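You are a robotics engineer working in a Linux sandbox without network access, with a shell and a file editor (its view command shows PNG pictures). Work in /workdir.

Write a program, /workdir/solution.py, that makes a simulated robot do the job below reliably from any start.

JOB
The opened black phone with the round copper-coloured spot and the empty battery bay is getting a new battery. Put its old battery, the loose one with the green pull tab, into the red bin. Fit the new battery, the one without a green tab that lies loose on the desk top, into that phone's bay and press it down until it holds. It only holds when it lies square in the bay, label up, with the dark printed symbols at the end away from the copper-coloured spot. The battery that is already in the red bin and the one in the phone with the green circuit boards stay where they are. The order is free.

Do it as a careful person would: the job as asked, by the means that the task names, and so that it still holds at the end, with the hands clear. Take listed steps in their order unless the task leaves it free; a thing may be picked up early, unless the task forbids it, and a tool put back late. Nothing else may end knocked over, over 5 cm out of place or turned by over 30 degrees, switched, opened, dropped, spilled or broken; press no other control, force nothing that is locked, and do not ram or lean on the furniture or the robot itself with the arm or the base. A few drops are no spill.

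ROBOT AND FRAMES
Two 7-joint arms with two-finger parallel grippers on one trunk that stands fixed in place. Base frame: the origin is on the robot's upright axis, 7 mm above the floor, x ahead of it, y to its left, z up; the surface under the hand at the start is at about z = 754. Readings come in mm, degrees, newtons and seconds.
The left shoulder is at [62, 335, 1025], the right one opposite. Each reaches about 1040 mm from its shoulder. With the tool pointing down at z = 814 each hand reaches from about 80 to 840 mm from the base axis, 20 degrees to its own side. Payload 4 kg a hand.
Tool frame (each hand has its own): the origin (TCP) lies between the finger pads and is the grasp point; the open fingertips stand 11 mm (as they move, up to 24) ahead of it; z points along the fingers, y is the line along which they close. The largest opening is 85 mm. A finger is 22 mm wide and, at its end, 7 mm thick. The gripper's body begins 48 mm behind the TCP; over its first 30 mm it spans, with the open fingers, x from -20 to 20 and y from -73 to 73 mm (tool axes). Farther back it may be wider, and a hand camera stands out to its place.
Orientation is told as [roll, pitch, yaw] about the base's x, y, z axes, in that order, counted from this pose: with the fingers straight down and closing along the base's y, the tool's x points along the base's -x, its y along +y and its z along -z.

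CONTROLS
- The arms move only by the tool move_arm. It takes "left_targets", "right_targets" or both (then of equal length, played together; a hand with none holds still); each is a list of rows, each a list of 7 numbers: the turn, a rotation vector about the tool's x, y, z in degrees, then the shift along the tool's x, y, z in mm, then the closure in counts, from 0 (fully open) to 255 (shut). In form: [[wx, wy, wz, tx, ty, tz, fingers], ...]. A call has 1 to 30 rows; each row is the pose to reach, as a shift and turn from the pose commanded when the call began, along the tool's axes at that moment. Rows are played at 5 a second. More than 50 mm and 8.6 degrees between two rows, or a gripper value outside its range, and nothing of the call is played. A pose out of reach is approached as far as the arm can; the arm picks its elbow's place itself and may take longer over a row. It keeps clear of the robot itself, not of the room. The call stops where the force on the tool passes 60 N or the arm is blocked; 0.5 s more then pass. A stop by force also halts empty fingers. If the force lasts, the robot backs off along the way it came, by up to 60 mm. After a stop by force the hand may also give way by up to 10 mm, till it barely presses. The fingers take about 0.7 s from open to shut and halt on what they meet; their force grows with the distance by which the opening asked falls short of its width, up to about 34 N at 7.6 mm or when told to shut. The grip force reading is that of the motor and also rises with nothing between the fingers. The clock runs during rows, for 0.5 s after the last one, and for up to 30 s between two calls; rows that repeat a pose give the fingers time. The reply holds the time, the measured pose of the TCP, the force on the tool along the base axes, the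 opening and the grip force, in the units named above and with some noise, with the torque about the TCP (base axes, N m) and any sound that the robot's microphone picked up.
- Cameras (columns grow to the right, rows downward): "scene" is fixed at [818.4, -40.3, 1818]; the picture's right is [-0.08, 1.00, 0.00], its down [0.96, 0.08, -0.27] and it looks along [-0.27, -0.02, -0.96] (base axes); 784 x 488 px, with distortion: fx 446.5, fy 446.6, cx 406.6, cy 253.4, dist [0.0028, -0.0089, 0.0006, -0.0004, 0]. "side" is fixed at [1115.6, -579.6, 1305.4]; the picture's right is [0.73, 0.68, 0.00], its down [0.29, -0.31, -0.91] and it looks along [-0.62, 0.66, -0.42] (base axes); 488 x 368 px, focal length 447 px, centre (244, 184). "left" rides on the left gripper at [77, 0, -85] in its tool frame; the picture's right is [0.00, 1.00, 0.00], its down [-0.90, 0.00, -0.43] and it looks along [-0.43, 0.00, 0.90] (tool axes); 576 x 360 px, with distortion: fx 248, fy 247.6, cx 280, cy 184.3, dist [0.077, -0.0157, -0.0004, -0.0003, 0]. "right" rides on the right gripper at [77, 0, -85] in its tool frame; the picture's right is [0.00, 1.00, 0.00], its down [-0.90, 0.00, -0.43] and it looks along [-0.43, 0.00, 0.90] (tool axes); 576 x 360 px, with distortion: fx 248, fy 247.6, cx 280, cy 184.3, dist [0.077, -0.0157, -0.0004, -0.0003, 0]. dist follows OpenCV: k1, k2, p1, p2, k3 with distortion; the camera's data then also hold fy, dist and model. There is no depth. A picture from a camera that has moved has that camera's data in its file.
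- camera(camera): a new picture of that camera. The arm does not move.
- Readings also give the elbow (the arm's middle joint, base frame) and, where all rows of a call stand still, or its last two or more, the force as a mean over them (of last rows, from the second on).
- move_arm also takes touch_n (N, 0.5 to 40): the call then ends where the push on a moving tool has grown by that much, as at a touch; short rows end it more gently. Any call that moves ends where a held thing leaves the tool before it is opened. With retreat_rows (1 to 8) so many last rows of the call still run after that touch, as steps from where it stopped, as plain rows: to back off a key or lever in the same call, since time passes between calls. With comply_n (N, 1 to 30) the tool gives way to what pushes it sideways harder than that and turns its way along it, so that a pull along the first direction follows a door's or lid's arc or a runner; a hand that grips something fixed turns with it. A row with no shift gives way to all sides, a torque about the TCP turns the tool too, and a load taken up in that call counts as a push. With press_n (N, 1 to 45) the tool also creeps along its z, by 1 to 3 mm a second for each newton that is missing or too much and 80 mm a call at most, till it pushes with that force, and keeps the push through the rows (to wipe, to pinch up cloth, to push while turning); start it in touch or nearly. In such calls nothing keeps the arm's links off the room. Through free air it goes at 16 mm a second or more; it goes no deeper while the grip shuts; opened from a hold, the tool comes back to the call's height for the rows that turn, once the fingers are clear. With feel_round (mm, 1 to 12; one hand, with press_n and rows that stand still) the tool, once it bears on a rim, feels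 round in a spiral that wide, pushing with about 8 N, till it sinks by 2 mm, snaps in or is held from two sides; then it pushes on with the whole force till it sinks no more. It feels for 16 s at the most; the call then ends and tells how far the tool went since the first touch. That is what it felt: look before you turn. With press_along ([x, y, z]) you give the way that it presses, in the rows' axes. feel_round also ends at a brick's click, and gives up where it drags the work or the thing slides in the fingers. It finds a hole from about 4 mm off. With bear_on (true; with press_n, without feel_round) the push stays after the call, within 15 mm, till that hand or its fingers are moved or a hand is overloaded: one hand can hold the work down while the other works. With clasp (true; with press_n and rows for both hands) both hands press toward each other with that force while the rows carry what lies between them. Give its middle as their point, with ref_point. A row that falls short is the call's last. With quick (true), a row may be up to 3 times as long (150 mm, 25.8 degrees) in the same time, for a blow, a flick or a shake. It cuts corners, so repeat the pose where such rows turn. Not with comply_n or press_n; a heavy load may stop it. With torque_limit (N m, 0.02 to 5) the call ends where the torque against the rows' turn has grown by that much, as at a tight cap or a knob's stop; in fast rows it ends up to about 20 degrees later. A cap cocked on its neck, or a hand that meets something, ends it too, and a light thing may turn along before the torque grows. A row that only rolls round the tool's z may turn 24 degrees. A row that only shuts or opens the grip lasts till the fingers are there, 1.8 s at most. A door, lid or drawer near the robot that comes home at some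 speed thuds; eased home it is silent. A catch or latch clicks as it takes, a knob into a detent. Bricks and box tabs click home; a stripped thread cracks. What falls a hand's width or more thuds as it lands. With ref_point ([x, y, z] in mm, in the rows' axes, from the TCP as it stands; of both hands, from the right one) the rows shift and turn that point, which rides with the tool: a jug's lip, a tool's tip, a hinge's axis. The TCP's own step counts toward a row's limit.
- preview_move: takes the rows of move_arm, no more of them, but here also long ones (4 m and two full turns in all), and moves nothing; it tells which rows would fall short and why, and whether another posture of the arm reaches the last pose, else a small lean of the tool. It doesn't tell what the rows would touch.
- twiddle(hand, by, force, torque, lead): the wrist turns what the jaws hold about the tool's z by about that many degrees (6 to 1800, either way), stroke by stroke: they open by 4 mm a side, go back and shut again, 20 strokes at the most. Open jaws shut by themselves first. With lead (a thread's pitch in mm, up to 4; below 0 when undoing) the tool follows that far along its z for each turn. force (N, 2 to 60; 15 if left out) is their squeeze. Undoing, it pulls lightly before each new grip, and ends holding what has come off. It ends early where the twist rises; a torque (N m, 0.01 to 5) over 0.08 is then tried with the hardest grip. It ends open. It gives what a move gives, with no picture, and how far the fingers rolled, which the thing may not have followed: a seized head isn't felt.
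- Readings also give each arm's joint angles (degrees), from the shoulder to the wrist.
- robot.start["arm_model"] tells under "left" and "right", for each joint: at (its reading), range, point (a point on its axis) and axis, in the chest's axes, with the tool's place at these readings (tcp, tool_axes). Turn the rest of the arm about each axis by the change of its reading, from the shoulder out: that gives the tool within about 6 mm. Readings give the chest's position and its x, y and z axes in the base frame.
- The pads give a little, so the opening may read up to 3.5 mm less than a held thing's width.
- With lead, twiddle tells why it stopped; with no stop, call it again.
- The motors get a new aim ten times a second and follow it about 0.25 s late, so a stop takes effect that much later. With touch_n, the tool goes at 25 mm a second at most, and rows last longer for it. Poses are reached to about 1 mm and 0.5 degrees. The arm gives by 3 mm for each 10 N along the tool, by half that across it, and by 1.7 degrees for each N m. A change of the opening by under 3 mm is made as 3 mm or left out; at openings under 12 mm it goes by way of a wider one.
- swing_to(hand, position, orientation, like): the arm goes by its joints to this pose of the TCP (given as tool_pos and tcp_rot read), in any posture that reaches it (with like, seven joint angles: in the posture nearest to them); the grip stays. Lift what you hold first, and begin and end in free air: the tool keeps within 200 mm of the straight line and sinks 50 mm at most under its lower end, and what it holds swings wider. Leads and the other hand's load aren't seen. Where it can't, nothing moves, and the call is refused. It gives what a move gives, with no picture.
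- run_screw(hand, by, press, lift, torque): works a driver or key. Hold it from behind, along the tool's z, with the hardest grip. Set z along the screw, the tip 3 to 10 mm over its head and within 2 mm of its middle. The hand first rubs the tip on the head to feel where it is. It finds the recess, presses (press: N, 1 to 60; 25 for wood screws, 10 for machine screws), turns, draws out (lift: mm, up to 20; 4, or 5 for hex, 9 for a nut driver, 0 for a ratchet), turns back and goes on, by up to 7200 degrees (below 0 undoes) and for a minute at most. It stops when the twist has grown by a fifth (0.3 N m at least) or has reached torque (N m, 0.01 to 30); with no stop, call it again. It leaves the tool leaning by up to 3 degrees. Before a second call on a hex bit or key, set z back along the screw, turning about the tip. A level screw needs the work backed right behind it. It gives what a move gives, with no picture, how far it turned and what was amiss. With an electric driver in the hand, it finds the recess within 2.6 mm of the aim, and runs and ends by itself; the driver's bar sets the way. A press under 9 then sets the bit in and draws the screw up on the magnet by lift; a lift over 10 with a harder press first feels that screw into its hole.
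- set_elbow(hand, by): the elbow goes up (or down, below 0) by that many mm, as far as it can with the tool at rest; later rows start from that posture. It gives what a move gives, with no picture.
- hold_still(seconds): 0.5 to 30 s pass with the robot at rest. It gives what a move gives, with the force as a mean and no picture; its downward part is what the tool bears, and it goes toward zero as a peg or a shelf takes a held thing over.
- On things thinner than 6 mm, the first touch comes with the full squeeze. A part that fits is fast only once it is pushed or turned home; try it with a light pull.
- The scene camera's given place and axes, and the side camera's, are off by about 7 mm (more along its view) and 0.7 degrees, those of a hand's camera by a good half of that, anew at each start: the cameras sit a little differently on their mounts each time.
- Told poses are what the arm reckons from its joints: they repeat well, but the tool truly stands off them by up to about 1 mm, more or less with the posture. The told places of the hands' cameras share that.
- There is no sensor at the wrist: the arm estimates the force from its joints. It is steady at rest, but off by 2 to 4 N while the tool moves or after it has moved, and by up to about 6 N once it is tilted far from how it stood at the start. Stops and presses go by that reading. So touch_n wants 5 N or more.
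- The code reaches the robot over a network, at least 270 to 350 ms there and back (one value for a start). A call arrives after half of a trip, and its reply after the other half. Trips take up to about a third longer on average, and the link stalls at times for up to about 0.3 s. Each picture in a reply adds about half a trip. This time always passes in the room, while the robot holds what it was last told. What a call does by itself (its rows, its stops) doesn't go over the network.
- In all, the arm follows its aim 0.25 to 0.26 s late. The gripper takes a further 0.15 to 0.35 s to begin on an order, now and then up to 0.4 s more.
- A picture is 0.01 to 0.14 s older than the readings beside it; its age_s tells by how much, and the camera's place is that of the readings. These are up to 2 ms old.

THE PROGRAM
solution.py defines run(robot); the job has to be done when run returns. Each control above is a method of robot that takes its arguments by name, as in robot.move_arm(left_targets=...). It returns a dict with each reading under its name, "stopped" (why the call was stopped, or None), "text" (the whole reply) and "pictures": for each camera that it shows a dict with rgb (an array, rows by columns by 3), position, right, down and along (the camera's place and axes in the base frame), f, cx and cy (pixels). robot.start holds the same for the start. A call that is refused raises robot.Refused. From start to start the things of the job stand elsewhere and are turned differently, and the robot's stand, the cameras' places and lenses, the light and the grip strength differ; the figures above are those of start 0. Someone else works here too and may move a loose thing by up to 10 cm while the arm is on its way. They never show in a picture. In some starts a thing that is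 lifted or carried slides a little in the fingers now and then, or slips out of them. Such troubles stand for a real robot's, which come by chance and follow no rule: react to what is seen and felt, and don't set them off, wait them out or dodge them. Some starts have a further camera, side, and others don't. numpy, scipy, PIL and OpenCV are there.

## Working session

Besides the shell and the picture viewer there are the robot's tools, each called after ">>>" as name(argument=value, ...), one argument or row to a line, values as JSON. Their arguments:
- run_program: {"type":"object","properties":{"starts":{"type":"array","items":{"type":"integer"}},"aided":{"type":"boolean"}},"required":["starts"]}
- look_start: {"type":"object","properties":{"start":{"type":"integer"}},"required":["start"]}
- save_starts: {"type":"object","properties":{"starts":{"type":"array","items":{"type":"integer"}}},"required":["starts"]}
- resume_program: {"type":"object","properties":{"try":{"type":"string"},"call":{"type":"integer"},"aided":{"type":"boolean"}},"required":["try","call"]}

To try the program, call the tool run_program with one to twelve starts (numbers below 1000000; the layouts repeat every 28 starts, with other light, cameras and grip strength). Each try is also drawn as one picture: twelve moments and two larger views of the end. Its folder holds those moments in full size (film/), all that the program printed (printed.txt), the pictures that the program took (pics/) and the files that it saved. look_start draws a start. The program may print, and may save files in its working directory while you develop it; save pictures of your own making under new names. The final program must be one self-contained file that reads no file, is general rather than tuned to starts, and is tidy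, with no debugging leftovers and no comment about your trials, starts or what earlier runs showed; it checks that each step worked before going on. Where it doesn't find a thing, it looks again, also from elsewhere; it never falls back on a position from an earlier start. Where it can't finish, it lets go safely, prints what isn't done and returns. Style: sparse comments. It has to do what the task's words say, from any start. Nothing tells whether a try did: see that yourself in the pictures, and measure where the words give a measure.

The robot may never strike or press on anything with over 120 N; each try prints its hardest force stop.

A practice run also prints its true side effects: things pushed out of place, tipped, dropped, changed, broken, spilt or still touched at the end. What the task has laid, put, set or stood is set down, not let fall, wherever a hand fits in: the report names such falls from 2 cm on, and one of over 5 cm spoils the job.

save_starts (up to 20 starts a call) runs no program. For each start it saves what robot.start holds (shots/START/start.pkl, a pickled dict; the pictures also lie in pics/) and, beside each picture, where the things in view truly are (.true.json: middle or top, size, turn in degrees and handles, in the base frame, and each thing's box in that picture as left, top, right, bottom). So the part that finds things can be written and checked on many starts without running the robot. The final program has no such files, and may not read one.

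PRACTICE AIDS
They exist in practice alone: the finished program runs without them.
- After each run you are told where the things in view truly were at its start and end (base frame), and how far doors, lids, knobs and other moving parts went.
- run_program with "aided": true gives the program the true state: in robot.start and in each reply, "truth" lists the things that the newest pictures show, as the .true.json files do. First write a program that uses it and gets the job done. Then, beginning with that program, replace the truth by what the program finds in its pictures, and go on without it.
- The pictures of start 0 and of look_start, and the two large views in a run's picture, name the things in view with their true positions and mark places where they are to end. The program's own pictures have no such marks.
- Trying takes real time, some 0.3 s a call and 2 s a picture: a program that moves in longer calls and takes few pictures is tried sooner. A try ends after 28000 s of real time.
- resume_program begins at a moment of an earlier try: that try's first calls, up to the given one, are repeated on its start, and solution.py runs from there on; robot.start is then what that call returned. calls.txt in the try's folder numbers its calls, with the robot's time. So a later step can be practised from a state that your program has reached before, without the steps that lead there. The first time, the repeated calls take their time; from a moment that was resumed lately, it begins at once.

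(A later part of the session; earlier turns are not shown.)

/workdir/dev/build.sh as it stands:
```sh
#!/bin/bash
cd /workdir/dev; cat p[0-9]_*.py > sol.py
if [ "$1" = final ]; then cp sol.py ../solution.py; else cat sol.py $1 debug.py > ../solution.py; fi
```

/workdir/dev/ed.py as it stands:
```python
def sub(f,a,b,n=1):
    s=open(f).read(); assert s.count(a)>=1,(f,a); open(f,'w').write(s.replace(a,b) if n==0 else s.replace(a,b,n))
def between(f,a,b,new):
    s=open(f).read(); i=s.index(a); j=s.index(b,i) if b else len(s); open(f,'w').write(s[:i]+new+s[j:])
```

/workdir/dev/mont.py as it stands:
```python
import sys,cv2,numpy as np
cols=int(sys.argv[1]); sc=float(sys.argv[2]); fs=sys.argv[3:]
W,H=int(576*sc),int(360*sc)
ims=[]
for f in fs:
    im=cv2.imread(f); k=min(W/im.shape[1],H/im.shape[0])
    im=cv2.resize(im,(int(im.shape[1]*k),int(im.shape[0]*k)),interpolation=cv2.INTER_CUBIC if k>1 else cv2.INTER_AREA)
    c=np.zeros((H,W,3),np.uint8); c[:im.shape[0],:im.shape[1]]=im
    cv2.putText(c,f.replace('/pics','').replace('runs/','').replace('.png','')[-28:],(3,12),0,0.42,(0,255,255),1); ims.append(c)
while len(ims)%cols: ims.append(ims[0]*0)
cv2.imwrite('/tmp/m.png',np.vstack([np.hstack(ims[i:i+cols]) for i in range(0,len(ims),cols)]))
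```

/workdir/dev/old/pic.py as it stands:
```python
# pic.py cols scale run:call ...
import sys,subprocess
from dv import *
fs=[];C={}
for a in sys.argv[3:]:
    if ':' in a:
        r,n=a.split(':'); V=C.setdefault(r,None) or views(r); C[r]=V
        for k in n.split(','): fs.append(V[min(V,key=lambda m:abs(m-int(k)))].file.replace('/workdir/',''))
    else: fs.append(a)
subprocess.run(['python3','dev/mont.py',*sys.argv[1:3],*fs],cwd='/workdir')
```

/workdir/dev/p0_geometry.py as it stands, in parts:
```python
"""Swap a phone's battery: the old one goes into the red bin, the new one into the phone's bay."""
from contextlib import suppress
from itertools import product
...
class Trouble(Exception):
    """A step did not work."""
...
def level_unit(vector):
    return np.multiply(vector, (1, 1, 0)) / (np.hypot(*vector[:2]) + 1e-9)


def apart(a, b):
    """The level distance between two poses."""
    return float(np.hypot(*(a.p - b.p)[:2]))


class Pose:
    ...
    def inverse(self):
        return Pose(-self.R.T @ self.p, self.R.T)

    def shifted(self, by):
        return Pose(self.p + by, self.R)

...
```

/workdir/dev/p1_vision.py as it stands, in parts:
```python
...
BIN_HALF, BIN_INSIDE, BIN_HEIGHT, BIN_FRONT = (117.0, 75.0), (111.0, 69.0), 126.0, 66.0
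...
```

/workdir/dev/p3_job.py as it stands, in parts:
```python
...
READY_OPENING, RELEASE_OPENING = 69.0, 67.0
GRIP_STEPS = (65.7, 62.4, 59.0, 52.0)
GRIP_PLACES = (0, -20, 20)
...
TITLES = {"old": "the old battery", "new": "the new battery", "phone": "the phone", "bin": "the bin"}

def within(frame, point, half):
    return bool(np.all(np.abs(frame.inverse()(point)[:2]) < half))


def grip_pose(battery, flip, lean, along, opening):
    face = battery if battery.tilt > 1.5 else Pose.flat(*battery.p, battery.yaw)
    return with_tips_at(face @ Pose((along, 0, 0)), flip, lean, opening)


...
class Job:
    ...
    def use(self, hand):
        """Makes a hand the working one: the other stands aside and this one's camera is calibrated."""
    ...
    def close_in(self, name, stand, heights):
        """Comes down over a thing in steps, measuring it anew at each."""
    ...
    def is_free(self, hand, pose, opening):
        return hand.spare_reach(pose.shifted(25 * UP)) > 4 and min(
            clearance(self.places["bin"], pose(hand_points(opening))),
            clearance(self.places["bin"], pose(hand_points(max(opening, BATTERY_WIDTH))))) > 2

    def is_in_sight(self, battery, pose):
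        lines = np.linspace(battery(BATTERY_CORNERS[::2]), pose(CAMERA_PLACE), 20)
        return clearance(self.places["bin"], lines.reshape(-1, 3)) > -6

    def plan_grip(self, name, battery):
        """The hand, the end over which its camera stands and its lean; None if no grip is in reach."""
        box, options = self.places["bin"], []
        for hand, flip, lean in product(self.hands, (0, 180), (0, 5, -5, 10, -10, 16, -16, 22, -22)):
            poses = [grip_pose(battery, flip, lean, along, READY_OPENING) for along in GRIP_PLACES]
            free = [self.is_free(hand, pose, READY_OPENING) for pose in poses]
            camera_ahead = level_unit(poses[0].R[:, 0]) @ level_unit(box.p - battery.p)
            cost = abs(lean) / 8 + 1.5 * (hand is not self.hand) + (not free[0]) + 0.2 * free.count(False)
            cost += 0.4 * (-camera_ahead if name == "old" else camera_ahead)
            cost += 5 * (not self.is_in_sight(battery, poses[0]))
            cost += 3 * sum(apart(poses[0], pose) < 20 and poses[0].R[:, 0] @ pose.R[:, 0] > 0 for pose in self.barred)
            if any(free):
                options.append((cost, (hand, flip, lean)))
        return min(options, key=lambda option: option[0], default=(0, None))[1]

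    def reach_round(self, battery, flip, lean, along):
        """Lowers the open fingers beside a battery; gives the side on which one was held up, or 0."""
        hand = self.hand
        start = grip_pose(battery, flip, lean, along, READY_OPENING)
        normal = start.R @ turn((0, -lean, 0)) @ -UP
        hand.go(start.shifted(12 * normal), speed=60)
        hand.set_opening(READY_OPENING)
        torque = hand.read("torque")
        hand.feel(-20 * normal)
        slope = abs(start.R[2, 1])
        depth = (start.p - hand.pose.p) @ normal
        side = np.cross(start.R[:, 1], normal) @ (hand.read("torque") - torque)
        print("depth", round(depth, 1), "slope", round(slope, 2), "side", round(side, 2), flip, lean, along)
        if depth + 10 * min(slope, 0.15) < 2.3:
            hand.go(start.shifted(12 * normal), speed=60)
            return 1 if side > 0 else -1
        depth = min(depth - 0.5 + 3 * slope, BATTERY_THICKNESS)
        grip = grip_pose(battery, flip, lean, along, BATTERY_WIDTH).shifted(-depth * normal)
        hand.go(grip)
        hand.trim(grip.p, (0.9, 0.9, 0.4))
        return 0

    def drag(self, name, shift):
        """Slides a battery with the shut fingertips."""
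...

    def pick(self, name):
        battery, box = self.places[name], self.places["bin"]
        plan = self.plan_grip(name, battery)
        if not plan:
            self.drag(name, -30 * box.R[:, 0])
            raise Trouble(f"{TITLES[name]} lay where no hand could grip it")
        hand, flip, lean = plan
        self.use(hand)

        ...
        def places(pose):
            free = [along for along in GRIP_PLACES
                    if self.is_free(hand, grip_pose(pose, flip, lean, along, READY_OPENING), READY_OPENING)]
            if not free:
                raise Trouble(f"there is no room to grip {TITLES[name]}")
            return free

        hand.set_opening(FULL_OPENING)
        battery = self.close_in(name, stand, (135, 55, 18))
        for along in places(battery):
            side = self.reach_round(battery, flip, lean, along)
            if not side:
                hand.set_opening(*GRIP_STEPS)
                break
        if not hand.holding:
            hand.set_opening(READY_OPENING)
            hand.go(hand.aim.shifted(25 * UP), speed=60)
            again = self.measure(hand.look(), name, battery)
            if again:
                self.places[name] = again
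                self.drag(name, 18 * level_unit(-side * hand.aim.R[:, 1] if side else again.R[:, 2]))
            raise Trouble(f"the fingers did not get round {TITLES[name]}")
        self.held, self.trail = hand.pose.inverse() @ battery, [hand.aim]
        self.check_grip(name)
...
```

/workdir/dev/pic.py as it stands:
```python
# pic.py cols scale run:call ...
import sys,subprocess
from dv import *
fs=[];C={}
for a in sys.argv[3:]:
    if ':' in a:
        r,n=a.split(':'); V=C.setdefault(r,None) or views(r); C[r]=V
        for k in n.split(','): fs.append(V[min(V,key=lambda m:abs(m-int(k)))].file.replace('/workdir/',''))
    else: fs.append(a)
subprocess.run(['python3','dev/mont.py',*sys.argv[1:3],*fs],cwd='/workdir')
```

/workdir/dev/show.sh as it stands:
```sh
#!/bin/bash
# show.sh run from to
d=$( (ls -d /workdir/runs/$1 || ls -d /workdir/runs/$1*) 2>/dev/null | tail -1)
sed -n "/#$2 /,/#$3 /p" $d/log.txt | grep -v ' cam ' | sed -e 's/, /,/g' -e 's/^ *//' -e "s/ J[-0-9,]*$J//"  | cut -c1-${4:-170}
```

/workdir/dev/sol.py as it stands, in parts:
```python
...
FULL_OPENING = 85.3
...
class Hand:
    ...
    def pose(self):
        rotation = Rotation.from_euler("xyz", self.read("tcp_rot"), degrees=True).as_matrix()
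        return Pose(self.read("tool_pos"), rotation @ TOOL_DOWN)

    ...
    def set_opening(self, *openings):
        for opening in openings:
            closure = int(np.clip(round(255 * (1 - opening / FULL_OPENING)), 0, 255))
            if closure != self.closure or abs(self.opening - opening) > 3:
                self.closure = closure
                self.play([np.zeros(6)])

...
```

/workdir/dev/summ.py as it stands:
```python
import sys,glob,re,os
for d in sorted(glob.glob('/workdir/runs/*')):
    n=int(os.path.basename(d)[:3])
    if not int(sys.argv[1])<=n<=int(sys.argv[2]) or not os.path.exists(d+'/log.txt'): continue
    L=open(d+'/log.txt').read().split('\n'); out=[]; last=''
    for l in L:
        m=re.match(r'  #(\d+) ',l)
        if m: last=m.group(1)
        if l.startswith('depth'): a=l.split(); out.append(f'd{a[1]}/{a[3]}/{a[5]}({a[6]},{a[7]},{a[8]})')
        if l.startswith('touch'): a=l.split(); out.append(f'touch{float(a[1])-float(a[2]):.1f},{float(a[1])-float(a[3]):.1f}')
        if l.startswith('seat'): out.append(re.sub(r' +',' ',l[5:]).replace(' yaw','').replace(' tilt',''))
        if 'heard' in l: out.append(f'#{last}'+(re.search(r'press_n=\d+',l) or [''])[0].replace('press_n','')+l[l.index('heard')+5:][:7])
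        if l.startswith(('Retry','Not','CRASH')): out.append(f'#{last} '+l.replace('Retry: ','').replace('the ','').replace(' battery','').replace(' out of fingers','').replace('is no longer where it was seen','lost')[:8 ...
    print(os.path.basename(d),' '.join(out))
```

>>> run_program(
  starts=[14,7,8,9,15,16],
  aided=true,
)

```text
start 14: the program ran to its end; ended at 299 s after 153 calls; force stops 0; side effects: none; picture: runs/018_start14/film.png
truly, at the start (base frame, mm): green-tab battery middle [517.0, 173.0, 763.0], turned -84.0 degrees; red battery bin middle [855.0, -1.0, 826.0], turned -85.0 degrees; opened black phone middle [415.0, 28.0, 767.0], turned -24.0 degrees; needle cap middle [560.0, -242.0, 879.0], turned -84.0 degrees; spirit bottle cap middle [587.0, 268.0, 866.0], turned -84.0 degrees; board cover middle [437.0, 78.0, 770.0], turned -24.0 degrees; cased phone middle [422.0, 266.0, 766.0], turned -96.0 degrees; speaker cover middle [387.0, -34.0, 770.0], turned -24.0 degrees; white phone plug middle [342.0, 317.0, 764.0], turned 99.0 degrees; green battery pull tab middle [527.0, 150.0, 767.0], turned to 7.9 degrees (shut 0.0, open 150.0); steel tweezers middle [451.0, -186.0, 768.0], turned -62.0 degrees; tweezer leg middle [447.0, -194.0, 768.0], turned to -0.0 degrees (shut 0.0, open 4.0)
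truly, at the end (base frame, mm): green-tab battery middle [831.0, -22.0, 772.0], turned -123.0 degrees; red battery bin middle [855.0, -1.0, 826.0], turned -84.0 degrees; opened black phone middle [415.0, 28.0, 767.0], turned -24.0 degrees; needle cap middle [560.0, -242.0, 879.0], turned -84.0 degrees; spirit bottle cap middle [587.0, 268.0, 866.0], turned -84.0 degrees; glue tube middle [453.0, -358.0, 768.0], turned -87.0 degrees; grey phone case middle [418.0, 375.0, 766.0], turned -79.0 degrees; needle bottle middle [560.0, -242.0, 815.0], turned -84.0 degrees; glass spirit bottle middle [587.0, 268.0, 815.0], turned -84.0 degrees; wipe sachet middle [451.0, -306.0, 765.0], turned -83.0 degrees; computer mouse middle [559.0, 366.0, 777.0], turned -56.0 degrees; heat plate dial middle [449.0, -525.0, 799.0], turned to 0.0 degrees (shut 0.0, open 240.0); left mouse button middle [577.0, 393.0, 781.0], slid to -0.0 (shut 0.0, open 1.0); heat plate middle [563.0, -501.0, 803.0], turned -84.0 degrees; orange toothbrush middle [519.0, -277.0, 774.0], turned 94.0 degrees; cased phone middle [422.0, 266.0, 766.0], turned -96.0 degrees
truly, parts that move: green battery pull tab turns from 0 (shut) to 150 (open) degrees: 7.9 at the start, 5.6 to 7.9 on the way, 5.6 at the end; tweezer leg turns from 0 (shut) to 4 (open) degrees: -0 at the start, -0 to -0 on the way, -0 at the end; left mouse button slides from 0 (shut) to 1 (open) mm: -0 at the start, -0 to -0 on the way, -0 at the end; right mouse button slides from 0 (shut) to 1 (open) mm: -0 at the start, -0 to -0 on the way, -0 at the end; record book cover turns from 0 (shut) to 185 (open) degrees: -0 at the start, -0 to -0 on the way, -0 at the end; heat plate dial turns from 0 (shut) to 240 (open) degrees: 0 at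 the start, 0 to 0 on the way, 0 at the end; precision screwdriver swivel cap turns from 0 (shut) to 360 (open) degrees: -0 at the start, -0 to -0 on the way, -0 at the end; pad Enter key slides from 0 (shut) to 2 (open) mm: -0 at the start, -0 to -0 on the way, -0 at the end
Retry: the old battery slipped out of the fingers

start 7: the program ran to its end; ended at 526 s after 271 calls; force stops 0; side effects: none; picture: runs/018_start7/film.png
truly, at the start (base frame, mm): green-tab battery middle [525.0, 154.0, 765.0], turned -89.0 degrees; red battery bin middle [844.0, -52.0, 827.0], turned -90.0 degrees; opened black phone middle [409.0, 19.0, 768.0], turned -29.0 degrees; needle cap middle [527.0, -264.0, 880.0], turned -89.0 degrees; needle bottle middle [527.0, -264.0, 817.0], turned -89.0 degrees; tweezer leg middle [419.0, -205.0, 770.0], turned to -0.0 degrees (shut 0.0, open 4.0); steel tweezers middle [424.0, -197.0, 770.0], turned -67.0 degrees; flat pry tool middle [409.0, -246.0, 767.0], turned -63.0 degrees; orange toothbrush middle [483.0, -294.0, 775.0], turned 89.0 degrees; grey back shell middle [442.0, -100.0, 769.0], turned -77.0 degrees; wipe sachet middle [412.0, -317.0, 766.0], turned -88.0 degrees; blue opening pick middle [487.0, -318.0, 766.0], turned 111.0 degrees; silicone repair mat middle [498.0, -115.0, 765.0], turned -89.0 degrees; glue tube middle [409.0, -369.0, 770.0], turned -92.0 degrees; speaker cover middle [375.0, -41.0, 771.0], turned -29.0 degrees; earpiece speaker middle [575.0, -143.0, 766.0], turned -95.0 degrees
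truly, at the end (base frame, mm): green-tab battery middle [816.0, -73.0, 773.0], turned -124.0 degrees; red battery bin middle [844.0, -52.0, 827.0], turned -90.0 degrees; opened black phone middle [409.0, 20.0, 768.0], turned -29.0 degrees; needle cap middle [527.0, -264.0, 880.0], turned -89.0 degrees; spirit bottle cap middle [603.0, 241.0, 868.0], turned -89.0 degrees; needle bottle middle [527.0, -264.0, 817.0], turned -89.0 degrees; grey phone case middle [446.0, 364.0, 767.0], turned -84.0 degrees; glue tube middle [409.0, -369.0, 770.0], turned -92.0 degrees; orange toothbrush middle [483.0, -294.0, 775.0], turned 89.0 degrees; blue opening pick middle [487.0, -318.0, 766.0], turned 111.0 degrees; wipe sachet middle [412.0, -317.0, 766.0], turned -88.0 degrees; heat plate middle [505.0, -522.0, 804.0], turned -89.0 degrees; white phone plug middle [364.0, 314.0, 765.0], turned 94.0 degrees; cased phone middle [439.0, 255.0, 767.0], turned -101.0 degrees; glass spirit bottle middle [603.0, 241.0, 816.0], turned -89.0 degrees; blue opening pick middle [551.0, -368.0, 763.0], turned -49.0 degrees
truly, parts that move: tweezer leg turns from 0 (shut) to 4 (open) degrees: -0 at the start, -0 to -0 on the way, -0 at the end; left mouse button slides from 0 (shut) to 1 (open) mm: -0 at the start, -0 to -0 on the way, -0 at the end; mouse wheel turns from 0 (shut) to 360 (open) degrees: -0 at the start, -0 to -0 on the way, -0 at the end; right mouse button slides from 0 (shut) to 1 (open) mm: -0 at the start, -0 to -0 on the way, -0 at the end; lamp boom turns from 0 (shut) to 100 (open) degrees: 100 at the start, 100 to 100 on the way, 100 at the end; precision screwdriver swivel cap turns from 0 (shut) to 360 (open) degrees: -0 at the start, -8.2 to -0 on the way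, -6.2 at the end; green battery pull tab turns from 0 (shut) to 150 (open) degrees: 7.9 at the start, 3.3 to 7.9 on the way, 3.8 at the end; pad plus key slides from 0 (shut) to 2 (open) mm: -0 at the start, -0 to -0 on the way, -0 at the end
Retry: the old battery slipped out of the fingers
Retry: the old battery slipped out of the fingers
Retry: the new battery slipped out of the fingers
Retry: the new battery slipped out of the fingers
Retry: the new battery slipped out of the fingers

start 8: the program ran to its end; ended at 341 s after 182 calls; force stops 0; side effects: none; picture: runs/018_start8/film.png
truly, at the start (base frame, mm): green-tab battery middle [502.0, 182.0, 770.0], turned -90.0 degrees; red battery bin middle [817.0, -29.0, 832.0], turned -91.0 degrees; opened black phone middle [383.0, 50.0, 773.0], turned -30.0 degrees; needle cap middle [496.0, -236.0, 885.0], turned -90.0 degrees; needle bottle middle [496.0, -236.0, 822.0], turned -90.0 degrees; tweezer leg middle [389.0, -174.0, 775.0], turned to -0.0 degrees (shut 0.0, open 4.0); steel tweezers middle [395.0, -167.0, 775.0], turned -68.0 degrees; flat pry tool middle [379.0, -215.0, 772.0], turned -64.0 degrees; orange toothbrush middle [451.0, -265.0, 780.0], turned 88.0 degrees; wipe sachet middle [380.0, -287.0, 771.0], turned -89.0 degrees; blue opening pick middle [455.0, -288.0, 771.0], turned 110.0 degrees; grey back shell middle [414.0, -70.0, 774.0], turned -78.0 degrees; silicone repair mat middle [470.0, -85.0, 770.0], turned -90.0 degrees; earpiece speaker middle [546.0, -168.0, 771.0], turned -91.0 degrees; spirit bottle cap middle [581.0, 269.0, 873.0], turned -90.0 degrees; board holder jaw middle [609.0, -244.0, 796.0], slid to -0.0 (shut 0.0, open 26.0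)
truly, at the end (base frame, mm): green-tab battery middle [788.0, -45.0, 778.0], turned -131.0 degrees; red battery bin middle [817.0, -29.0, 832.0], turned -91.0 degrees; opened black phone middle [383.0, 50.0, 773.0], turned -30.0 degrees; needle cap middle [496.0, -236.0, 885.0], turned -90.0 degrees; spirit bottle cap middle [581.0, 269.0, 873.0], turned -90.0 degrees; needle bottle middle [496.0, -236.0, 822.0], turned -90.0 degrees; heat plate middle [470.0, -492.0, 809.0], turned -90.0 degrees; grey phone case middle [426.0, 394.0, 772.0], turned -85.0 degrees; glass spirit bottle middle [581.0, 269.0, 821.0], turned -90.0 degrees; glue tube middle [376.0, -338.0, 775.0], turned -93.0 degrees; orange toothbrush middle [451.0, -265.0, 780.0], turned 88.0 degrees; blue opening pick middle [455.0, -288.0, 771.0], turned 110.0 degrees; cased phone middle [418.0, 286.0, 772.0], turned -102.0 degrees; blue opening pick middle [518.0, -339.0, 768.0], turned -50.0 degrees; computer mouse middle [565.0, 369.0, 783.0], turned -62.0 degrees; heat plate dial middle [354.0, -504.0, 805.0], turned to 0.0 degrees (shut 0.0, open 240.0)
truly, parts that move: tweezer leg turns from 0 (shut) to 4 (open) degrees: -0 at the start, -0 to -0 on the way, -0 at the end; board holder jaw slides from 0 (shut) to 26 (open) mm: -0 at the start, -0 to -0 on the way, -0 at the end; left mouse button slides from 0 (shut) to 1 (open) mm: -0 at the start, -0 to -0 on the way, -0 at the end; mouse wheel turns from 0 (shut) to 360 (open) degrees: -0 at the start, -0 to -0 on the way, -0 at the end; right mouse button slides from 0 (shut) to 1 (open) mm: -0 at the start, -0 to -0 on the way, -0 at the end; heat plate dial turns from 0 (shut) to 240 (open) degrees: 0 at the start, 0 to 0 on the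 way, 0 at the end; precision screwdriver swivel cap turns from 0 (shut) to 360 (open) degrees: -0 at the start, -0 to -0 on the way, -0 at the end; green battery pull tab turns from 0 (shut) to 150 (open) degrees: 7.9 at the start, 5.9 to 7.9 on the way, 5.9 at the end
Retry: the old battery slipped out of the fingers
Retry: the old battery slipped out of the fingers

start 9: the program ran to its end; ended at 417 s after 212 calls; force stops 0; side effects: none; picture: runs/018_start9/film.png
truly, at the start (base frame, mm): green-tab battery middle [486.0, 171.0, 760.0], turned -85.0 degrees; red battery bin middle [819.0, -13.0, 822.0], turned -86.0 degrees; opened black phone middle [380.0, 29.0, 763.0], turned -25.0 degrees; spirit bottle cap middle [558.0, 264.0, 863.0], turned -85.0 degrees; glass spirit bottle middle [558.0, 264.0, 811.0], turned -85.0 degrees; needle cap middle [517.0, -246.0, 875.0], turned -85.0 degrees; cased phone middle [394.0, 267.0, 762.0], turned -97.0 degrees; green battery pull tab middle [496.0, 148.0, 763.0], turned to 7.9 degrees (shut 0.0, open 150.0); board cover middle [403.0, 78.0, 766.0], turned -25.0 degrees; white phone plug middle [315.0, 319.0, 760.0], turned 98.0 degrees; grey phone case middle [393.0, 375.0, 762.0], turned -80.0 degrees; precision screwdriver middle [480.0, 18.0, 766.0], turned -57.0 degrees; computer mouse middle [533.0, 363.0, 773.0], turned -57.0 degrees; grey back shell middle [421.0, -88.0, 764.0], turned -73.0 degrees; right mouse button middle [565.0, 369.0, 777.0], slid to -0.0 (shut 0.0, open 1.0); SIM tray middle [433.0, -11.0, 761.0], turned -30.0 degrees
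truly, at the end (base frame, mm): green-tab battery middle [791.0, -32.0, 768.0], turned -126.0 degrees; red battery bin middle [819.0, -13.0, 822.0], turned -86.0 degrees; opened black phone middle [381.0, 30.0, 763.0], turned -25.0 degrees; needle cap middle [517.0, -246.0, 875.0], turned -85.0 degrees; spirit bottle cap middle [558.0, 264.0, 863.0], turned -85.0 degrees; needle bottle middle [517.0, -246.0, 812.0], turned -85.0 degrees; glass spirit bottle middle [558.0, 264.0, 811.0], turned -85.0 degrees; heat plate middle [513.0, -504.0, 799.0], turned -85.0 degrees; glue tube middle [407.0, -358.0, 765.0], turned -88.0 degrees; left mouse button middle [552.0, 389.0, 777.0], slid to -0.0 (shut 0.0, open 1.0); grey phone case middle [393.0, 375.0, 762.0], turned -80.0 degrees; computer mouse middle [533.0, 363.0, 773.0], turned -57.0 degrees; mouse wheel middle [558.0, 379.0, 776.0], turned to -0.0 degrees (shut 0.0, open 360.0); orange toothbrush middle [475.0, -279.0, 770.0], turned 93.0 degrees; right mouse button middle [565.0, 369.0, 777.0], slid to -0.0 (shut 0.0, open 1.0); blue opening pick middle [481.0, -302.0, 761.0], turned 115.0 degrees
truly, parts that move: green battery pull tab turns from 0 (shut) to 150 (open) degrees: 7.9 at the start, 7.2 to 7.9 on the way, 7.2 at the end; right mouse button slides from 0 (shut) to 1 (open) mm: -0 at the start, -0 to -0 on the way, -0 at the end; left mouse button slides from 0 (shut) to 1 (open) mm: -0 at the start, -0 to -0 on the way, -0 at the end; mouse wheel turns from 0 (shut) to 360 (open) degrees: -0 at the start, -0 to -0 on the way, -0 at the end; precision screwdriver swivel cap turns from 0 (shut) to 360 (open) degrees: -0 at the start, -0.1 to 1.1 on the way, 0 at the end; pad Enter key slides from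 0 (shut) to 2 (open) mm: -0 at the start, -0 to -0 on the way, -0 at the end; pad plus key slides from 0 (shut) to 2 (open) mm: -0 at the start, -0 to -0 on the way, -0 at the end; pad minus key slides from 0 (shut) to 2 (open) mm: -0 at the start, -0 to -0 on the way, -0 at the end
Retry: the new battery slipped out of the fingers
Retry: the new battery slipped out of the fingers
Retry: the new battery slipped out of the fingers

start 15: the program ran to its end; ended at 565 s after 302 calls; force stops 0; side effects: none; picture: runs/018_start15/film.png
truly, at the start (base frame, mm): green-tab battery middle [506.0, 106.0, 760.0], turned -92.0 degrees; red battery bin middle [813.0, -118.0, 822.0], turned -93.0 degrees; opened black phone middle [382.0, -22.0, 764.0], turned -33.0 degrees; needle cap middle [484.0, -312.0, 875.0], turned -92.0 degrees; spirit bottle cap middle [589.0, 189.0, 863.0], turned -92.0 degrees; needle bottle middle [484.0, -312.0, 812.0], turned -92.0 degrees; grey back shell middle [409.0, -143.0, 764.0], turned -80.0 degrees; steel tweezers middle [385.0, -239.0, 765.0], turned -70.0 degrees; tweezer leg middle [380.0, -246.0, 765.0], turned to -0.0 degrees (shut 0.0, open 4.0); silicone repair mat middle [464.0, -161.0, 760.0], turned -92.0 degrees; flat pry tool middle [368.0, -286.0, 762.0], turned -66.0 degrees; precision screwdriver swivel cap middle [506.0, -99.0, 767.0], turned to -0.0 degrees (shut 0.0, open 360.0); SIM card middle [425.0, -76.0, 761.0], turned -37.0 degrees; speaker cover middle [346.0, -80.0, 766.0], turned -33.0 degrees; earpiece speaker middle [539.0, -194.0, 761.0], turned -99.0 degrees; SIM tray middle [430.0, -68.0, 761.0], turned -37.0 degrees
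truly, at the end (base frame, mm): green-tab battery middle [768.0, -141.0, 766.0], turned -113.0 degrees; red battery bin middle [813.0, -118.0, 823.0], turned -93.0 degrees; opened black phone middle [383.0, -21.0, 764.0], turned -33.0 degrees; needle cap middle [484.0, -312.0, 875.0], turned -92.0 degrees; needle bottle middle [484.0, -312.0, 812.0], turned -92.0 degrees; spirit bottle cap middle [589.0, 189.0, 863.0], turned -92.0 degrees; orange toothbrush middle [438.0, -339.0, 770.0], turned 86.0 degrees; grey phone case middle [439.0, 320.0, 762.0], turned -87.0 degrees; blue opening pick middle [441.0, -363.0, 761.0], turned 108.0 degrees; board holder jaw middle [597.0, -324.0, 786.0], slid to -0.0 (shut 0.0, open 26.0); wipe sachet middle [366.0, -358.0, 761.0], turned -91.0 degrees; blue opening pick middle [502.0, -416.0, 758.0], turned -52.0 degrees; glue tube middle [360.0, -409.0, 765.0], turned -95.0 degrees; flat pry tool middle [368.0, -286.0, 762.0], turned -66.0 degrees; left mouse button middle [598.0, 314.0, 777.0], slid to -0.0 (shut 0.0, open 1.0); round board holder middle [591.0, -324.0, 777.0], turned -92.0 degrees
truly, parts that move: tweezer leg turns from 0 (shut) to 4 (open) degrees: -0 at the start, -0 to -0 on the way, -0 at the end; precision screwdriver swivel cap turns from 0 (shut) to 360 (open) degrees: -0 at the start, -1.6 to -0 on the way, -1.6 at the end; left mouse button slides from 0 (shut) to 1 (open) mm: -0 at the start, -0 to -0 on the way, -0 at the end; board holder jaw slides from 0 (shut) to 26 (open) mm: -0 at the start, -0 to -0 on the way, -0 at the end; green battery pull tab turns from 0 (shut) to 150 (open) degrees: 7.9 at the start, 5.1 to 7.9 on the way, 5.1 at the end; pad Enter key slides from 0 (shut) to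 2 (open) mm: -0 at the start, -0 to -0 on the way, -0 at the end; pad plus key slides from 0 (shut) to 2 (open) mm: -0 at the start, -0 to -0 on the way, -0 at the end; pad minus key slides from 0 (shut) to 2 (open) mm: -0 at the start, -0 to -0 on the way, -0 at the end
Retry: the old battery slipped out of the fingers
Retry: the new battery slipped out of the fingers
Retry: the new battery slipped out of the fingers
Retry: the new battery slipped out of the fingers
Retry: the new battery slipped out of the fingers
Retry: the new battery slipped out of the fingers
Retry: the new battery slipped out of the fingers
Retry: the new battery slipped out of the fingers

start 16: the program ran to its end; ended at 460 s after 237 calls; force stops 0; side effects: none; picture: runs/018_start16/film.png
truly, at the start (base frame, mm): green-tab battery middle [512.0, 172.0, 769.0], turned -87.0 degrees; red battery bin middle [838.0, -23.0, 832.0], turned -88.0 degrees; opened black phone middle [401.0, 33.0, 773.0], turned -27.0 degrees; spirit bottle cap middle [587.0, 262.0, 872.0], turned -87.0 degrees; cased phone middle [423.0, 271.0, 772.0], turned -99.0 degrees; needle cap middle [529.0, -246.0, 885.0], turned -87.0 degrees; glass spirit bottle middle [587.0, 262.0, 821.0], turned -87.0 degrees; board cover middle [426.0, 82.0, 776.0], turned -27.0 degrees; green battery pull tab middle [520.0, 148.0, 772.0], turned to 7.9 degrees (shut 0.0, open 150.0); white phone plug middle [346.0, 326.0, 769.0], turned 96.0 degrees; grey phone case middle [425.0, 379.0, 772.0], turned -82.0 degrees; steel tweezers middle [424.0, -182.0, 774.0], turned -65.0 degrees; tweezer leg middle [419.0, -190.0, 774.0], turned to -0.0 degrees (shut 0.0, open 4.0); grey back shell middle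 [438.0, -84.0, 773.0], turned -75.0 degrees; speaker cover middle [369.0, -27.0, 776.0], turned -27.0 degrees; computer mouse middle [565.0, 362.0, 782.0], turned -59.0 degrees
truly, at the end (base frame, mm): green-tab battery middle [676.0, -37.0, 776.0], turned -142.0 degrees; red battery bin middle [838.0, -23.0, 832.0], turned -88.0 degrees; opened black phone middle [401.0, 34.0, 773.0], turned -27.0 degrees; needle cap middle [529.0, -246.0, 885.0], turned -87.0 degrees; spirit bottle cap middle [587.0, 262.0, 872.0], turned -87.0 degrees; needle bottle middle [529.0, -246.0, 821.0], turned -87.0 degrees; grey phone case middle [425.0, 379.0, 772.0], turned -82.0 degrees; glue tube middle [415.0, -354.0, 774.0], turned -90.0 degrees; heat plate middle [516.0, -504.0, 808.0], turned -87.0 degrees; glass spirit bottle middle [587.0, 262.0, 821.0], turned -87.0 degrees; orange toothbrush middle [485.0, -277.0, 780.0], turned 91.0 degrees; wipe sachet middle [416.0, -303.0, 771.0], turned -86.0 degrees; blue opening pick middle [490.0, -300.0, 770.0], turned 113.0 degrees; computer mouse middle [565.0, 362.0, 782.0], turned -59.0 degrees; cased phone middle [423.0, 271.0, 772.0], turned -99.0 degrees; heat plate dial middle [401.0, -521.0, 804.0], turned to 0.0 degrees (shut 0.0, open 240.0)
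truly, parts that move: green battery pull tab turns from 0 (shut) to 150 (open) degrees: 7.9 at the start, 1.8 to 7.9 on the way, 1.8 at the end; tweezer leg turns from 0 (shut) to 4 (open) degrees: -0 at the start, -0 to -0 on the way, -0 at the end; left mouse button slides from 0 (shut) to 1 (open) mm: -0 at the start, -0 to -0 on the way, -0 at the end; mouse wheel turns from 0 (shut) to 360 (open) degrees: -0 at the start, -0 to -0 on the way, -0 at the end; right mouse button slides from 0 (shut) to 1 (open) mm: -0 at the start, -0 to -0 on the way, -0 at the end; heat plate dial turns from 0 (shut) to 240 (open) degrees: 0 at the start, 0 to 0 on the way, 0 at the end; precision screwdriver swivel cap turns from 0 (shut) to 360 (open) degrees: -0 at the start, -0 to -0 on the way, -0 at the end; pad Enter key slides from 0 (shut) to 2 (open) mm: -0 at the start, -0 to -0 on the way, -0 at the end
Retry: there is no room to grip the old battery
Retry: there is no room to grip the old battery
Retry: there is no room to grip the old battery
Retry: there is no room to grip the old battery
Not done: the old battery is not in the bin: there is no room to grip the old battery
Retry: the new battery slipped out of the fingers
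Retry: the new battery slipped out of the fingers
Retry: the new battery slipped out of the fingers
```

```bash
cd /workdir/dev && python3 summ.py 18 18; for d in ../runs/018*; do echo $d $(grep -c like= $d/log.txt) $(grep -o ' J[-0-9,]*' $d/log.txt | cut -d, -f3 | sort -n | sed -n '1p;$p'); done
```

```text
018_start14 d4.5/0.0/0.24(180,0,0) #42 old slipped; d5.1/0.0/0.38(180,0,0) d3.7/0.0/0.05(0,0,0) <[-0.25 -0.29 1.42] -0.45 0.6> #142=12: snap <[ 0.06 -0.05 0.23] -0.41 0.7> <[ 0.16 0.13 -0.2 ] -0.70 0.3>
018_start15 d4.0/0.0/0.16(180,0,0) #40 old slipped; d3.8/0.0/-0.22(180,0,0) #67 old slipped; d3.2/0.0/0.09(0,0,0) #118 new slipped; d4.1/0.12/-0.38(0,0,0) #143 new slipped; d4.4/0.0/0.36(0,0,0) #167 new slipped; d5.5/0.16/0.05(0,0,0) #193 new slipped; d7.1/0.01/-0.1(0,0,0) #215 new slipped; d7.2/0.02/-0.18(0,0,0) #237 new slipped; d7.0/0.01/-0.16(0,0,0) #261 new slipped; <[ 0.49 -7.23 1.91] -0.09 4.5> <[ 0.82 -3.62 -0.22] 0.01 0.2> <[ 0.35 -1.53 -0.09] 0.06 0.3> #290=22: snap <[ 0.16 -0.02 0.13] 0.06 0.4> <[ 0.13 0.04 -0.05] -0.13 0.6>
018_start16 d3.9/0.0/0.11(180,0,0) #47 old slipped; #57 there is no room to grip old; #65 there is no room to grip old; #73 there is no room to grip old; #81 there is no room to grip old; #89 there is no room to grip old; #90 Not done: old is not in bin: there is no room to grip old; d4.9/0.0/0.35(0,0,0) #133 new slipped; d5.1/0.0/0.32(0,0,0) #156 new slipped; d5.1/0.0/-0.01(0,0,0) #181 new slipped; d8.0/0.0/-0.06(0,0,0) <[-0.19 -0.01 1.61] 0.61 0.4> #226=12: snap <[-0.07 -0.03 0.34] 0.61 0.4> <[0.31 0.06 0. ] 0.39 0.5>
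018_start7 d6.2/0.0/0.25(180,0,0) #45 old slipped; d5.9/0.0/0.23(180,0,0) #70 old slipped; d5.7/0.0/-0.12(180,0,0) d5.0/0.0/-0.02(0,0,0) #160 new slipped; d8.0/0.04/-0.25(0,0,0) #184 new slipped; d5.6/0.0/-0.13(0,0,0) #210 new slipped; d6.5/0.06/0.26(0,0,0) <[0.14 0.1 1.15] 0.27 0.3> #260=22: snap <[ 0.13 0. -0.19] 0.24 0.4> <[ 0.11 0.09 -0.14] 0.04 0.5>
018_start8 d4.0/0.0/0.3(180,0,0) #44 old slipped; d5.3/0.0/0.46(180,0,0) #69 old slipped; d6.9/0.01/-0.04(180,0,0) d4.4/0.0/0.09(0,0,0) <[-0.08 -0.07 1.06] 0.59 0.1> #171=12: snap <[ 0.04 -0.03 -0.07] 0.57 0.1> <[ 0.22 0.06 -0.22] 0.33 0.2>
018_start9 d4.6/0.0/-0.06(180,0,0) d3.8/0.0/0.07(0,0,0) #105 new slipped; d3.9/0.0/0.22(0,0,0) #127 new slipped; d4.2/0.0/-0.06(0,0,0) #151 new slipped; d8.1/0.04/0.06(0,0,0) <[-0.04 0.07 1.38] -0.22 0.3> #201=22: snap <[-0.02 -0.03 0.26] -0.25 0.3> <[ 0.17 0.1 -0.09] -0.54 0.3>
../runs/018_start14 0 -40 40
../runs/018_start15 0 -53 29
../runs/018_start16 0 -40 38
../runs/018_start7 3 -74 91
../runs/018_start8 0 -40 47
../runs/018_start9 2 -66 90
```

```bash
cd /workdir/dev && ./show.sh 018_start16 42 66 200; python3 pic.py 3 0.9 018_start16:47,52,56
```

```text
#42 t81.0 l [511.2,171.9,813.2] [0.1,-0.1,-177.0] F [0.4,-0.1,-0.8] w 61.9 29.2
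TRUE green-tab battery [513.0,172.0,796.0] -87.0 0
measure_battery <[511.55 171.5  796.95] yaw 3.09 tilt 0.2>
held [ 0.36  0.39 16.25] [ -0.14  -0.17 179.9 ]
entry [147,147,146,143,141,141] <[-36.72 -12.83 -15.28] yaw -35.00 tilt 22.0>
#44 t85.7 l [620.2,-30.6,812.9] [0.1,-0.1,146.9] F [0.7,0.7,-0.1] w 61.9 28.7
TRUE green-tab battery [621.0,-31.0,795.0] -123.0 0
TRUE green-tab battery [622.0,-31.0,796.0] -123.0 0
measure_battery <[620.39 -30.87 797.12] yaw -33.10 tilt 0.1>
held [ 0.34  0.1  15.78] [  -0.07    0.03 -180.  ]
has_bin_moved False
entry [147,147,146,143,141,141] <[-33.06 -12.89 -15.11] yaw -40.00 tilt 23.0>
#47 t90.2 l [694.2,-31.3,867.6] [0.0,6.4,141.7] F [0.4,1.4,1.1] w 51.1 0.1 stopped in row 9 (left hand): the held thing left the tool; the commanded pose is now the measured one
TRUE green-tab battery [676.0,-37.0,776.0] -142.0 8
Retry: the old battery slipped out of the fingers
#48 t91.8 l [694.4,-31.3,867.8] [0.0,6.4,141.8] F [0.3,1.3,1.1] w 66.5 0.0
#49 t94.6 l [692.6,-31.1,953.2] [-0.5,8.3,141.7] F [-0.1,0.0,-0.2] w 66.5 0.0
#50 t96.2 l [692.8,-31.0,952.9] [-0.5,8.3,141.7] F [0.0,0.0,-0.2] w 85.2 0.1
#51 t97.9 l [664.8,-7.2,967.6] [-0.5,3.0,141.7] F [0.6,-0.8,1.1] w 85.2 0.1
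find_batteries [('fitted',<[591.3  -39.47 779.83] yaw 63.55 tilt 1.4>),('old',<[675.31 -36.85 779.92] yaw -52.59 tilt 2.5>),(None,<[ 693.22 -142.28  762.56] yaw 94.62 tilt 15.4>)]
#53 t102.7 l [660.2,-15.5,967.2] [2.7,21.5,128.6] F [0.4,-1.2,1.4] w 85.2 0.1
#54 t104.4 l [659.8,-15.4,933.6] [2.7,21.4,128.6] F [0.8,-0.5,1.3] w 85.2 0.0
measure_battery <[675.04 -36.56 778.15] yaw -52.60 tilt 3.3>
#56 t109.5 l [659.5,-15.6,852.7] [3.3,20.1,128.8] F [0.5,0.3,1.3] w 85.2 0.1 touch_n=8
measure_battery <[675.56 -37.32 778.13] yaw -52.99 tilt 9.6>
Retry: there is no room to grip the old battery
#58 t112.9 l [659.9,-15.8,951.4] [3.4,20.1,128.7] F [0.6,0.3,0.6] w 85.2 0.1
#59 t115.0 l [651.6,-5.5,968.2] [0.1,-0.1,127.4] F [-1.0,0.2,0.6] w 85.2 0.0
find_batteries [('fitted',<[591.19 -39.34 779.86] yaw 63.75 tilt 1.8>),('old',<[674.99 -36.78 778.12] yaw -52.87 tilt 3.1>)]
#61 t119.3 l [660.5,-15.7,968.5] [1.7,18.8,128.0] F [-0.5,-0.3,-0.2] w 85.2 0.0
#62 t121.1 l [660.6,-16.4,934.7] [1.7,18.8,128.0] F [-0.4,-0.5,1.0] w 85.2 0.0
measure_battery <[675.08 -36.84 777.57] yaw -52.74 tilt 4.7>
#64 t126.1 l [660.0,-17.0,853.9] [2.4,17.3,128.1] F [0.2,-0.2,2.6] w 85.2 0.0 touch_n=8
measure_battery <[675.25 -37.01 777.7 ] yaw -52.86 tilt 8.5>
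Retry: there is no room to grip the old battery
#66 t129.7 l [661.1,-16.8,953.6] [2.4,17.4,128.1] F [2.0,-0.5,-0.3] w 85.2 0.0
```

View /tmp/m.png

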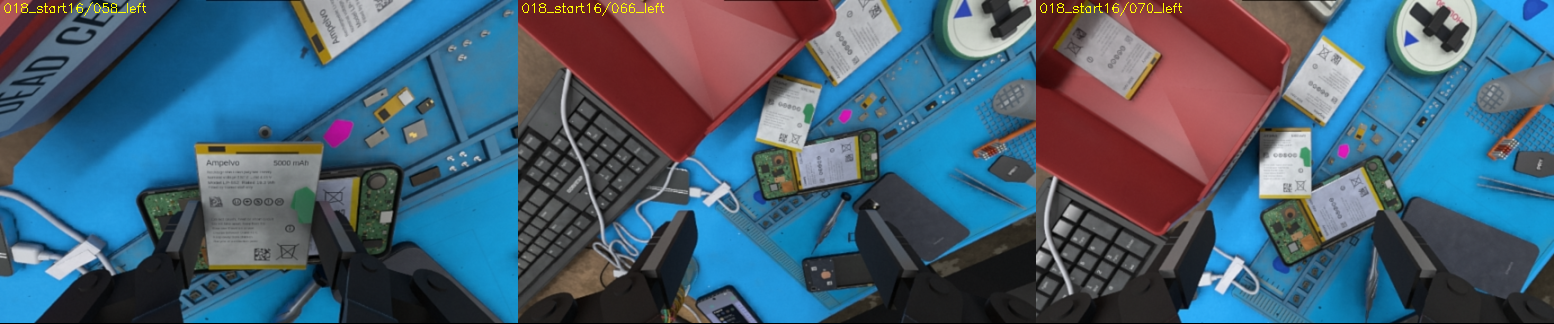

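```bash
cd /workdir/dev && python3 - <<'E'
from ed import *
between('p3_job.py','    def plan_grip(self','    def reach_round','''    def plan_grip(self, name, battery, like=None):
        """The easiest grip that has room, if any; with like, by the same hand from the same end."""
        box, options = self.places["bin"], []
        ends = [(like.hand, like.flip)] if like else product(self.hands, (0, 180))
        for (hand, flip), lean in product(ends, (0, 5, -5, 10, -10, 16, -16, 22, -22, 28, -28)):
            poses = [grip_pose(battery, flip, lean, along, READY_OPENING) for along in GRIP_PLACES]
            free = [along for along, pose in zip(GRIP_PLACES, poses) if self.is_free(hand, pose, READY_OPENING)]
            camera_ahead = level_unit(poses[0].R[:, 0]) @ level_unit(box.p - battery.p)
            cost = abs(lean) / 8 + 1.5 * (hand is not self.hand) + (0 not in free) - 0.2 * len(free)
            cost += 0.4 * (-camera_ahead if name == "old" else camera_ahead)
            cost += 5 * (not self.is_in_sight(battery, poses[0]))
            cost += 3 * sum(apart(poses[0], pose) < 20 and poses[0].R[:, 0] @ pose.R[:, 0] > 0 for pose in self.barred)
            if free:
                options.append((cost, Grip(hand, flip, lean, free)))
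        return min(options, key=lambda option: option[0], default=(0, None))[1]

''')
between('p3_job.py','    def pick(self, name):','''        if not hand.holding:
            hand.set_opening(READY''','''    def grip_for(self, name, like=None):
        """A grip for a battery; where there is none, it is slid away from the bin for the next try."""
        battery, box = self.places[name], self.places["bin"]
        grip = self.plan_grip(name, battery, like)
        if grip:
            return grip
        beside = box.inverse()(battery.p)[1]
        away = level_unit(box.R @ (-1, np.sign(beside) * (abs(beside) > BIN_HALF[1]), 0))
        far = next((far for far in (15, 25) if self.plan_grip(name, battery.shifted((far - 10) * away))), 35)
        self.drag(name, far * away)
        raise Trouble(f"{TITLES[name]} lay where no hand could grip it")

    def pick(self, name):
        def stand(battery):
            nonlocal grip
            grip = self.grip_for(name, grip)
            return grip_pose(battery, grip.flip, grip.lean, grip.places[0], READY_OPENING)

        grip = self.grip_for(name)
        hand = grip.hand
        self.use(hand)
        hand.set_opening(FULL_OPENING)
        battery = self.close_in(name, stand, (135, 55, 18))
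        grip = self.grip_for(name, grip)
        for along in grip.places:
            side = self.reach_round(battery, grip.flip, grip.lean, along)
            if not side:
                hand.set_opening(*GRIP_STEPS)
                break
''')
sub('p3_job.py','''

def within(frame''','''
# flip turns the hand's camera to either end of the battery; places lie along the battery.
Grip = namedtuple("Grip", "hand flip lean places")


def within(frame''')
sub('p0_geometry.py','from contextlib','from collections import namedtuple\nfrom contextlib')
E
./build.sh; ./show.sh 018_start15 255 292 150 | grep -v "TRUE\|measure_"; J=x ./show.sh 018_start7 1 300 220 | grep -B3 -A1 like= | cut -c1-150 | grep '^#' | head -20
```

```text
#255 t474.1 r [481.1,-126.7,789.1] [-0.9,-5.6,69.8] F [0.9,0.0,-0.8] w 62.4 0.1
#256 t475.7 r [481.0,-126.7,789.2] [-0.9,-5.6,69.8] F [0.8,0.0,-0.8] w 62.1 4.8
#257 t476.9 r [481.1,-126.7,789.3] [-0.9,-5.6,69.8] F [0.7,0.1,-0.7] w 62.1 20.5
held [ 0.41  0.35 14.45] [-0.22 -0.12 -0.34]
#259 t479.3 r [481.1,-126.6,806.8] [-0.9,-5.6,69.8] F [0.1,1.2,-0.9] w 62.1 20.6
held [ 0.44  0.06 14.48] [-0.23 -0.16 -0.35]
#261 t482.9 r [375.8,-32.0,802.8] [-0.2,-0.2,57.0] F [1.3,0.4,1.5] w 51.5 0.1 stopped in row 11 (right hand): the held thing left the tool; the comman
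Retry: the new battery slipped out of the fingers
#262 t484.3 r [375.7,-32.0,802.6] [-0.1,-0.2,57.1] F [1.2,0.2,1.5] w 66.9 0.1
#263 t487.4 r [375.7,-33.0,943.3] [-0.2,-0.2,57.0] F [-0.2,-0.9,0.5] w 66.9 0.0
#264 t488.8 r [375.7,-33.0,943.1] [-0.1,-0.2,57.0] F [-0.2,-0.9,0.6] w 85.1 0.1
#265 t490.6 r [397.4,0.1,958.4] [0.1,-0.4,57.0] F [-1.1,-0.8,0.0] w 85.1 0.1
find_batteries [('new',<[382.26 -37.59 769.51] yaw 57.58 tilt 2.8>)]
#267 t494.1 r [374.3,-34.6,958.4] [0.1,-0.6,57.5] F [-0.9,1.1,0.8] w 85.1 0.0
#268 t497.1 r [375.3,-33.7,802.2] [0.1,-0.5,57.5] F [-0.8,0.5,2.4] w 85.1 0.0
seat <[ 0.49 -7.23  1.91] yaw -0.09 tilt 4.5>
#270 t499.7 r [375.3,-33.6,802.5] [0.1,-0.6,57.5] F [-0.8,0.6,2.4] w 0.0 17.5
#271 t501.1 r [370.1,-31.6,798.8] [0.1,-0.5,57.5] F [0.9,0.0,1.3] w 0.0 18.2 touch_n=8
#272 t503.3 r [370.1,-31.7,792.7] [0.1,-0.5,57.5] F [-0.8,-0.6,2.2] w 0.0 18.2 touch_n=6.0 stopped in row 7 (right hand): TOUCH
#273 t504.9 r [363.8,-27.3,790.8] [0.1,-0.5,57.5] F [1.3,-0.7,4.3] w 0.0 12.0 press_n=7
#274 t506.8 r [363.0,-27.4,802.0] [0.1,-0.6,57.5] F [-0.4,0.4,-1.3] w 0.0 18.0
#275 t508.4 r [374.1,-34.5,801.1] [0.2,-0.5,57.5] F [-0.8,0.9,1.5] w 0.0 17.6
#276 t510.4 r [374.2,-34.2,801.5] [0.1,-0.6,57.5] F [-0.7,1.0,1.3] w 84.8 0.0
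seat <[ 0.82 -3.62 -0.22] yaw 0.01 tilt 0.2>
#278 t513.0 r [374.2,-34.2,801.5] [0.1,-0.6,57.5] F [-0.7,1.0,1.4] w 0.0 16.1
#279 t514.4 r [366.0,-31.4,798.7] [0.1,-0.6,57.6] F [1.6,0.0,1.4] w 0.0 16.2 touch_n=8
#280 t516.6 r [366.4,-31.5,790.8] [0.1,-0.5,57.5] F [-0.6,-0.6,1.6] w 0.0 16.0 touch_n=6.0 stopped in row 7 (right hand): TOUCH
#281 t518.0 r [364.1,-30.0,790.9] [-0.1,-0.6,57.5] F [1.7,-1.5,6.6] w 0.0 11.5 press_n=7
#282 t519.8 r [362.0,-30.0,800.0] [0.1,-0.6,57.5] F [0.1,0.8,-1.0] w 0.0 16.2
#283 t521.4 r [364.1,-29.7,803.5] [0.1,-0.6,57.5] F [-0.6,0.6,-0.5] w 0.0 16.3
#284 t523.1 r [374.1,-33.5,802.5] [0.1,-0.6,57.5] F [-1.7,0.4,-0.5] w 0.0 16.5
#285 t525.1 r [374.1,-33.5,802.7] [0.1,-0.6,57.5] F [-1.7,0.5,-0.5] w 84.8 0.0
seat <[ 0.35 -1.53 -0.09] yaw 0.06 tilt 0.3>
#287 t527.6 r [374.1,-33.5,802.7] [0.1,-0.6,57.5] F [-1.7,0.5,-0.5] w 0.0 16.5
#288 t530.2 r [374.6,-33.6,790.8] [0.1,-0.5,57.5] F [0.0,1.4,1.3] w 0.0 15.9 touch_n=6.0 stopped in row 8 (right hand): TOUCH
#289 t533.0 r [374.9,-33.3,790.6] [0.2,-0.5,57.5] F [-1.7,-0.2,11.6] w 0.0 12.7 press_n=12
#290 t535.8 r [375.2,-32.8,790.5] [0.2,-0.4,57.5] F [-3.2,-1.6,21.8] w 0.0 12.0 press_n=22 heard: snap
#291 t537.7 r [374.1,-33.8,791.9] [0.1,-0.6,57.5] F [-0.1,1.2,-0.5] w 0.0 17.0
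#292 t539.3 r [375.3,-32.5,803.3] [0.1,-0.6,57.5] F [0.1,1.1,-0.8] w 0.0 16.4
#1 t3.3 l [449.5,360.1,1100.5] [-0.1,0.0,0.0] F [-0.4,-1.9,-0.4] w 85.2 0.1 J-35,14,-40,84,9,86,175
#2 t5.6 r [450.4,-360.7,1100.2] [0.1,0.0,0.0] F [-0.8,-2.1,1.0] w 85.2 0.0 J-53,25,-74,83,24,90,160
#3 t7.4 r [449.9,-359.9,1140.2] [0.0,-0.1,0.0] F [0.0,-2.1,1.1] w 85.2 0.0 J-51,24,-74,76,23,96,161
#4 t25.0 r [450.3,-359.8,1140.1] [0.1,0.0,6.5] F [-0.6,-1.5,1.8] w 85.2 0.1 J-4,11,0,77,0,92,-169 hand=right position=[450.0,-360.0,1140.2] orientatio
#5 t26.9 r [449.2,-359.9,1099.9] [0.1,0.2,0.0] F [-1.5,-2.2,0.8] w 85.2 0.1 J-4,11,1,84,0,85,-175
#113 t227.5 r [509.4,-39.4,992.6] [0.1,0.2,0.0] F [-0.7,-2.5,-0.3] w 85.2 0.0 J68,53,84,72,-53,96,-175
#114 t229.4 r [509.7,-40.3,1032.7] [0.1,0.2,0.0] F [-2.4,-0.8,0.3] w 85.2 0.0 J67,54,91,67,-56,105,-175
#115 t246.3 r [510.4,-40.4,1032.6] [-0.3,0.2,-0.1] F [-0.7,-2.3,0.4] w 85.2 0.0 J28,33,-9,64,5,84,144 hand=right position=[510.0,-40.0,1032.6] orienta
#116 t248.2 r [509.2,-39.4,992.1] [0.0,-0.2,-0.1] F [-2.2,-4.2,1.8] w 85.2 0.0 J28,34,-10,71,6,76,143
#130 t274.5 r [408.9,19.6,960.3] [-0.1,-0.4,61.0] F [-1.6,-2.4,-0.4] w 85.2 0.1 J81,40,64,86,-36,77,-133
#131 t276.4 r [407.9,19.7,1000.8] [-0.1,-0.5,61.0] F [0.1,-2.1,2.0] w 85.2 0.0 J81,37,65,81,-34,82,-135
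#132 t280.3 r [409.0,19.3,1000.8] [0.1,0.1,60.7] F [-1.5,-1.1,1.0] w 85.2 0.0 J46,27,2,79,-1,74,-164 hand=right position=[408.7309567366364,19.3098383
#133 t282.0 r [408.4,19.0,960.6] [0.1,0.1,60.6] F [-1.7,-2.1,-0.3] w 85.2 0.0 J46,29,2,84,-1,67,-163
```

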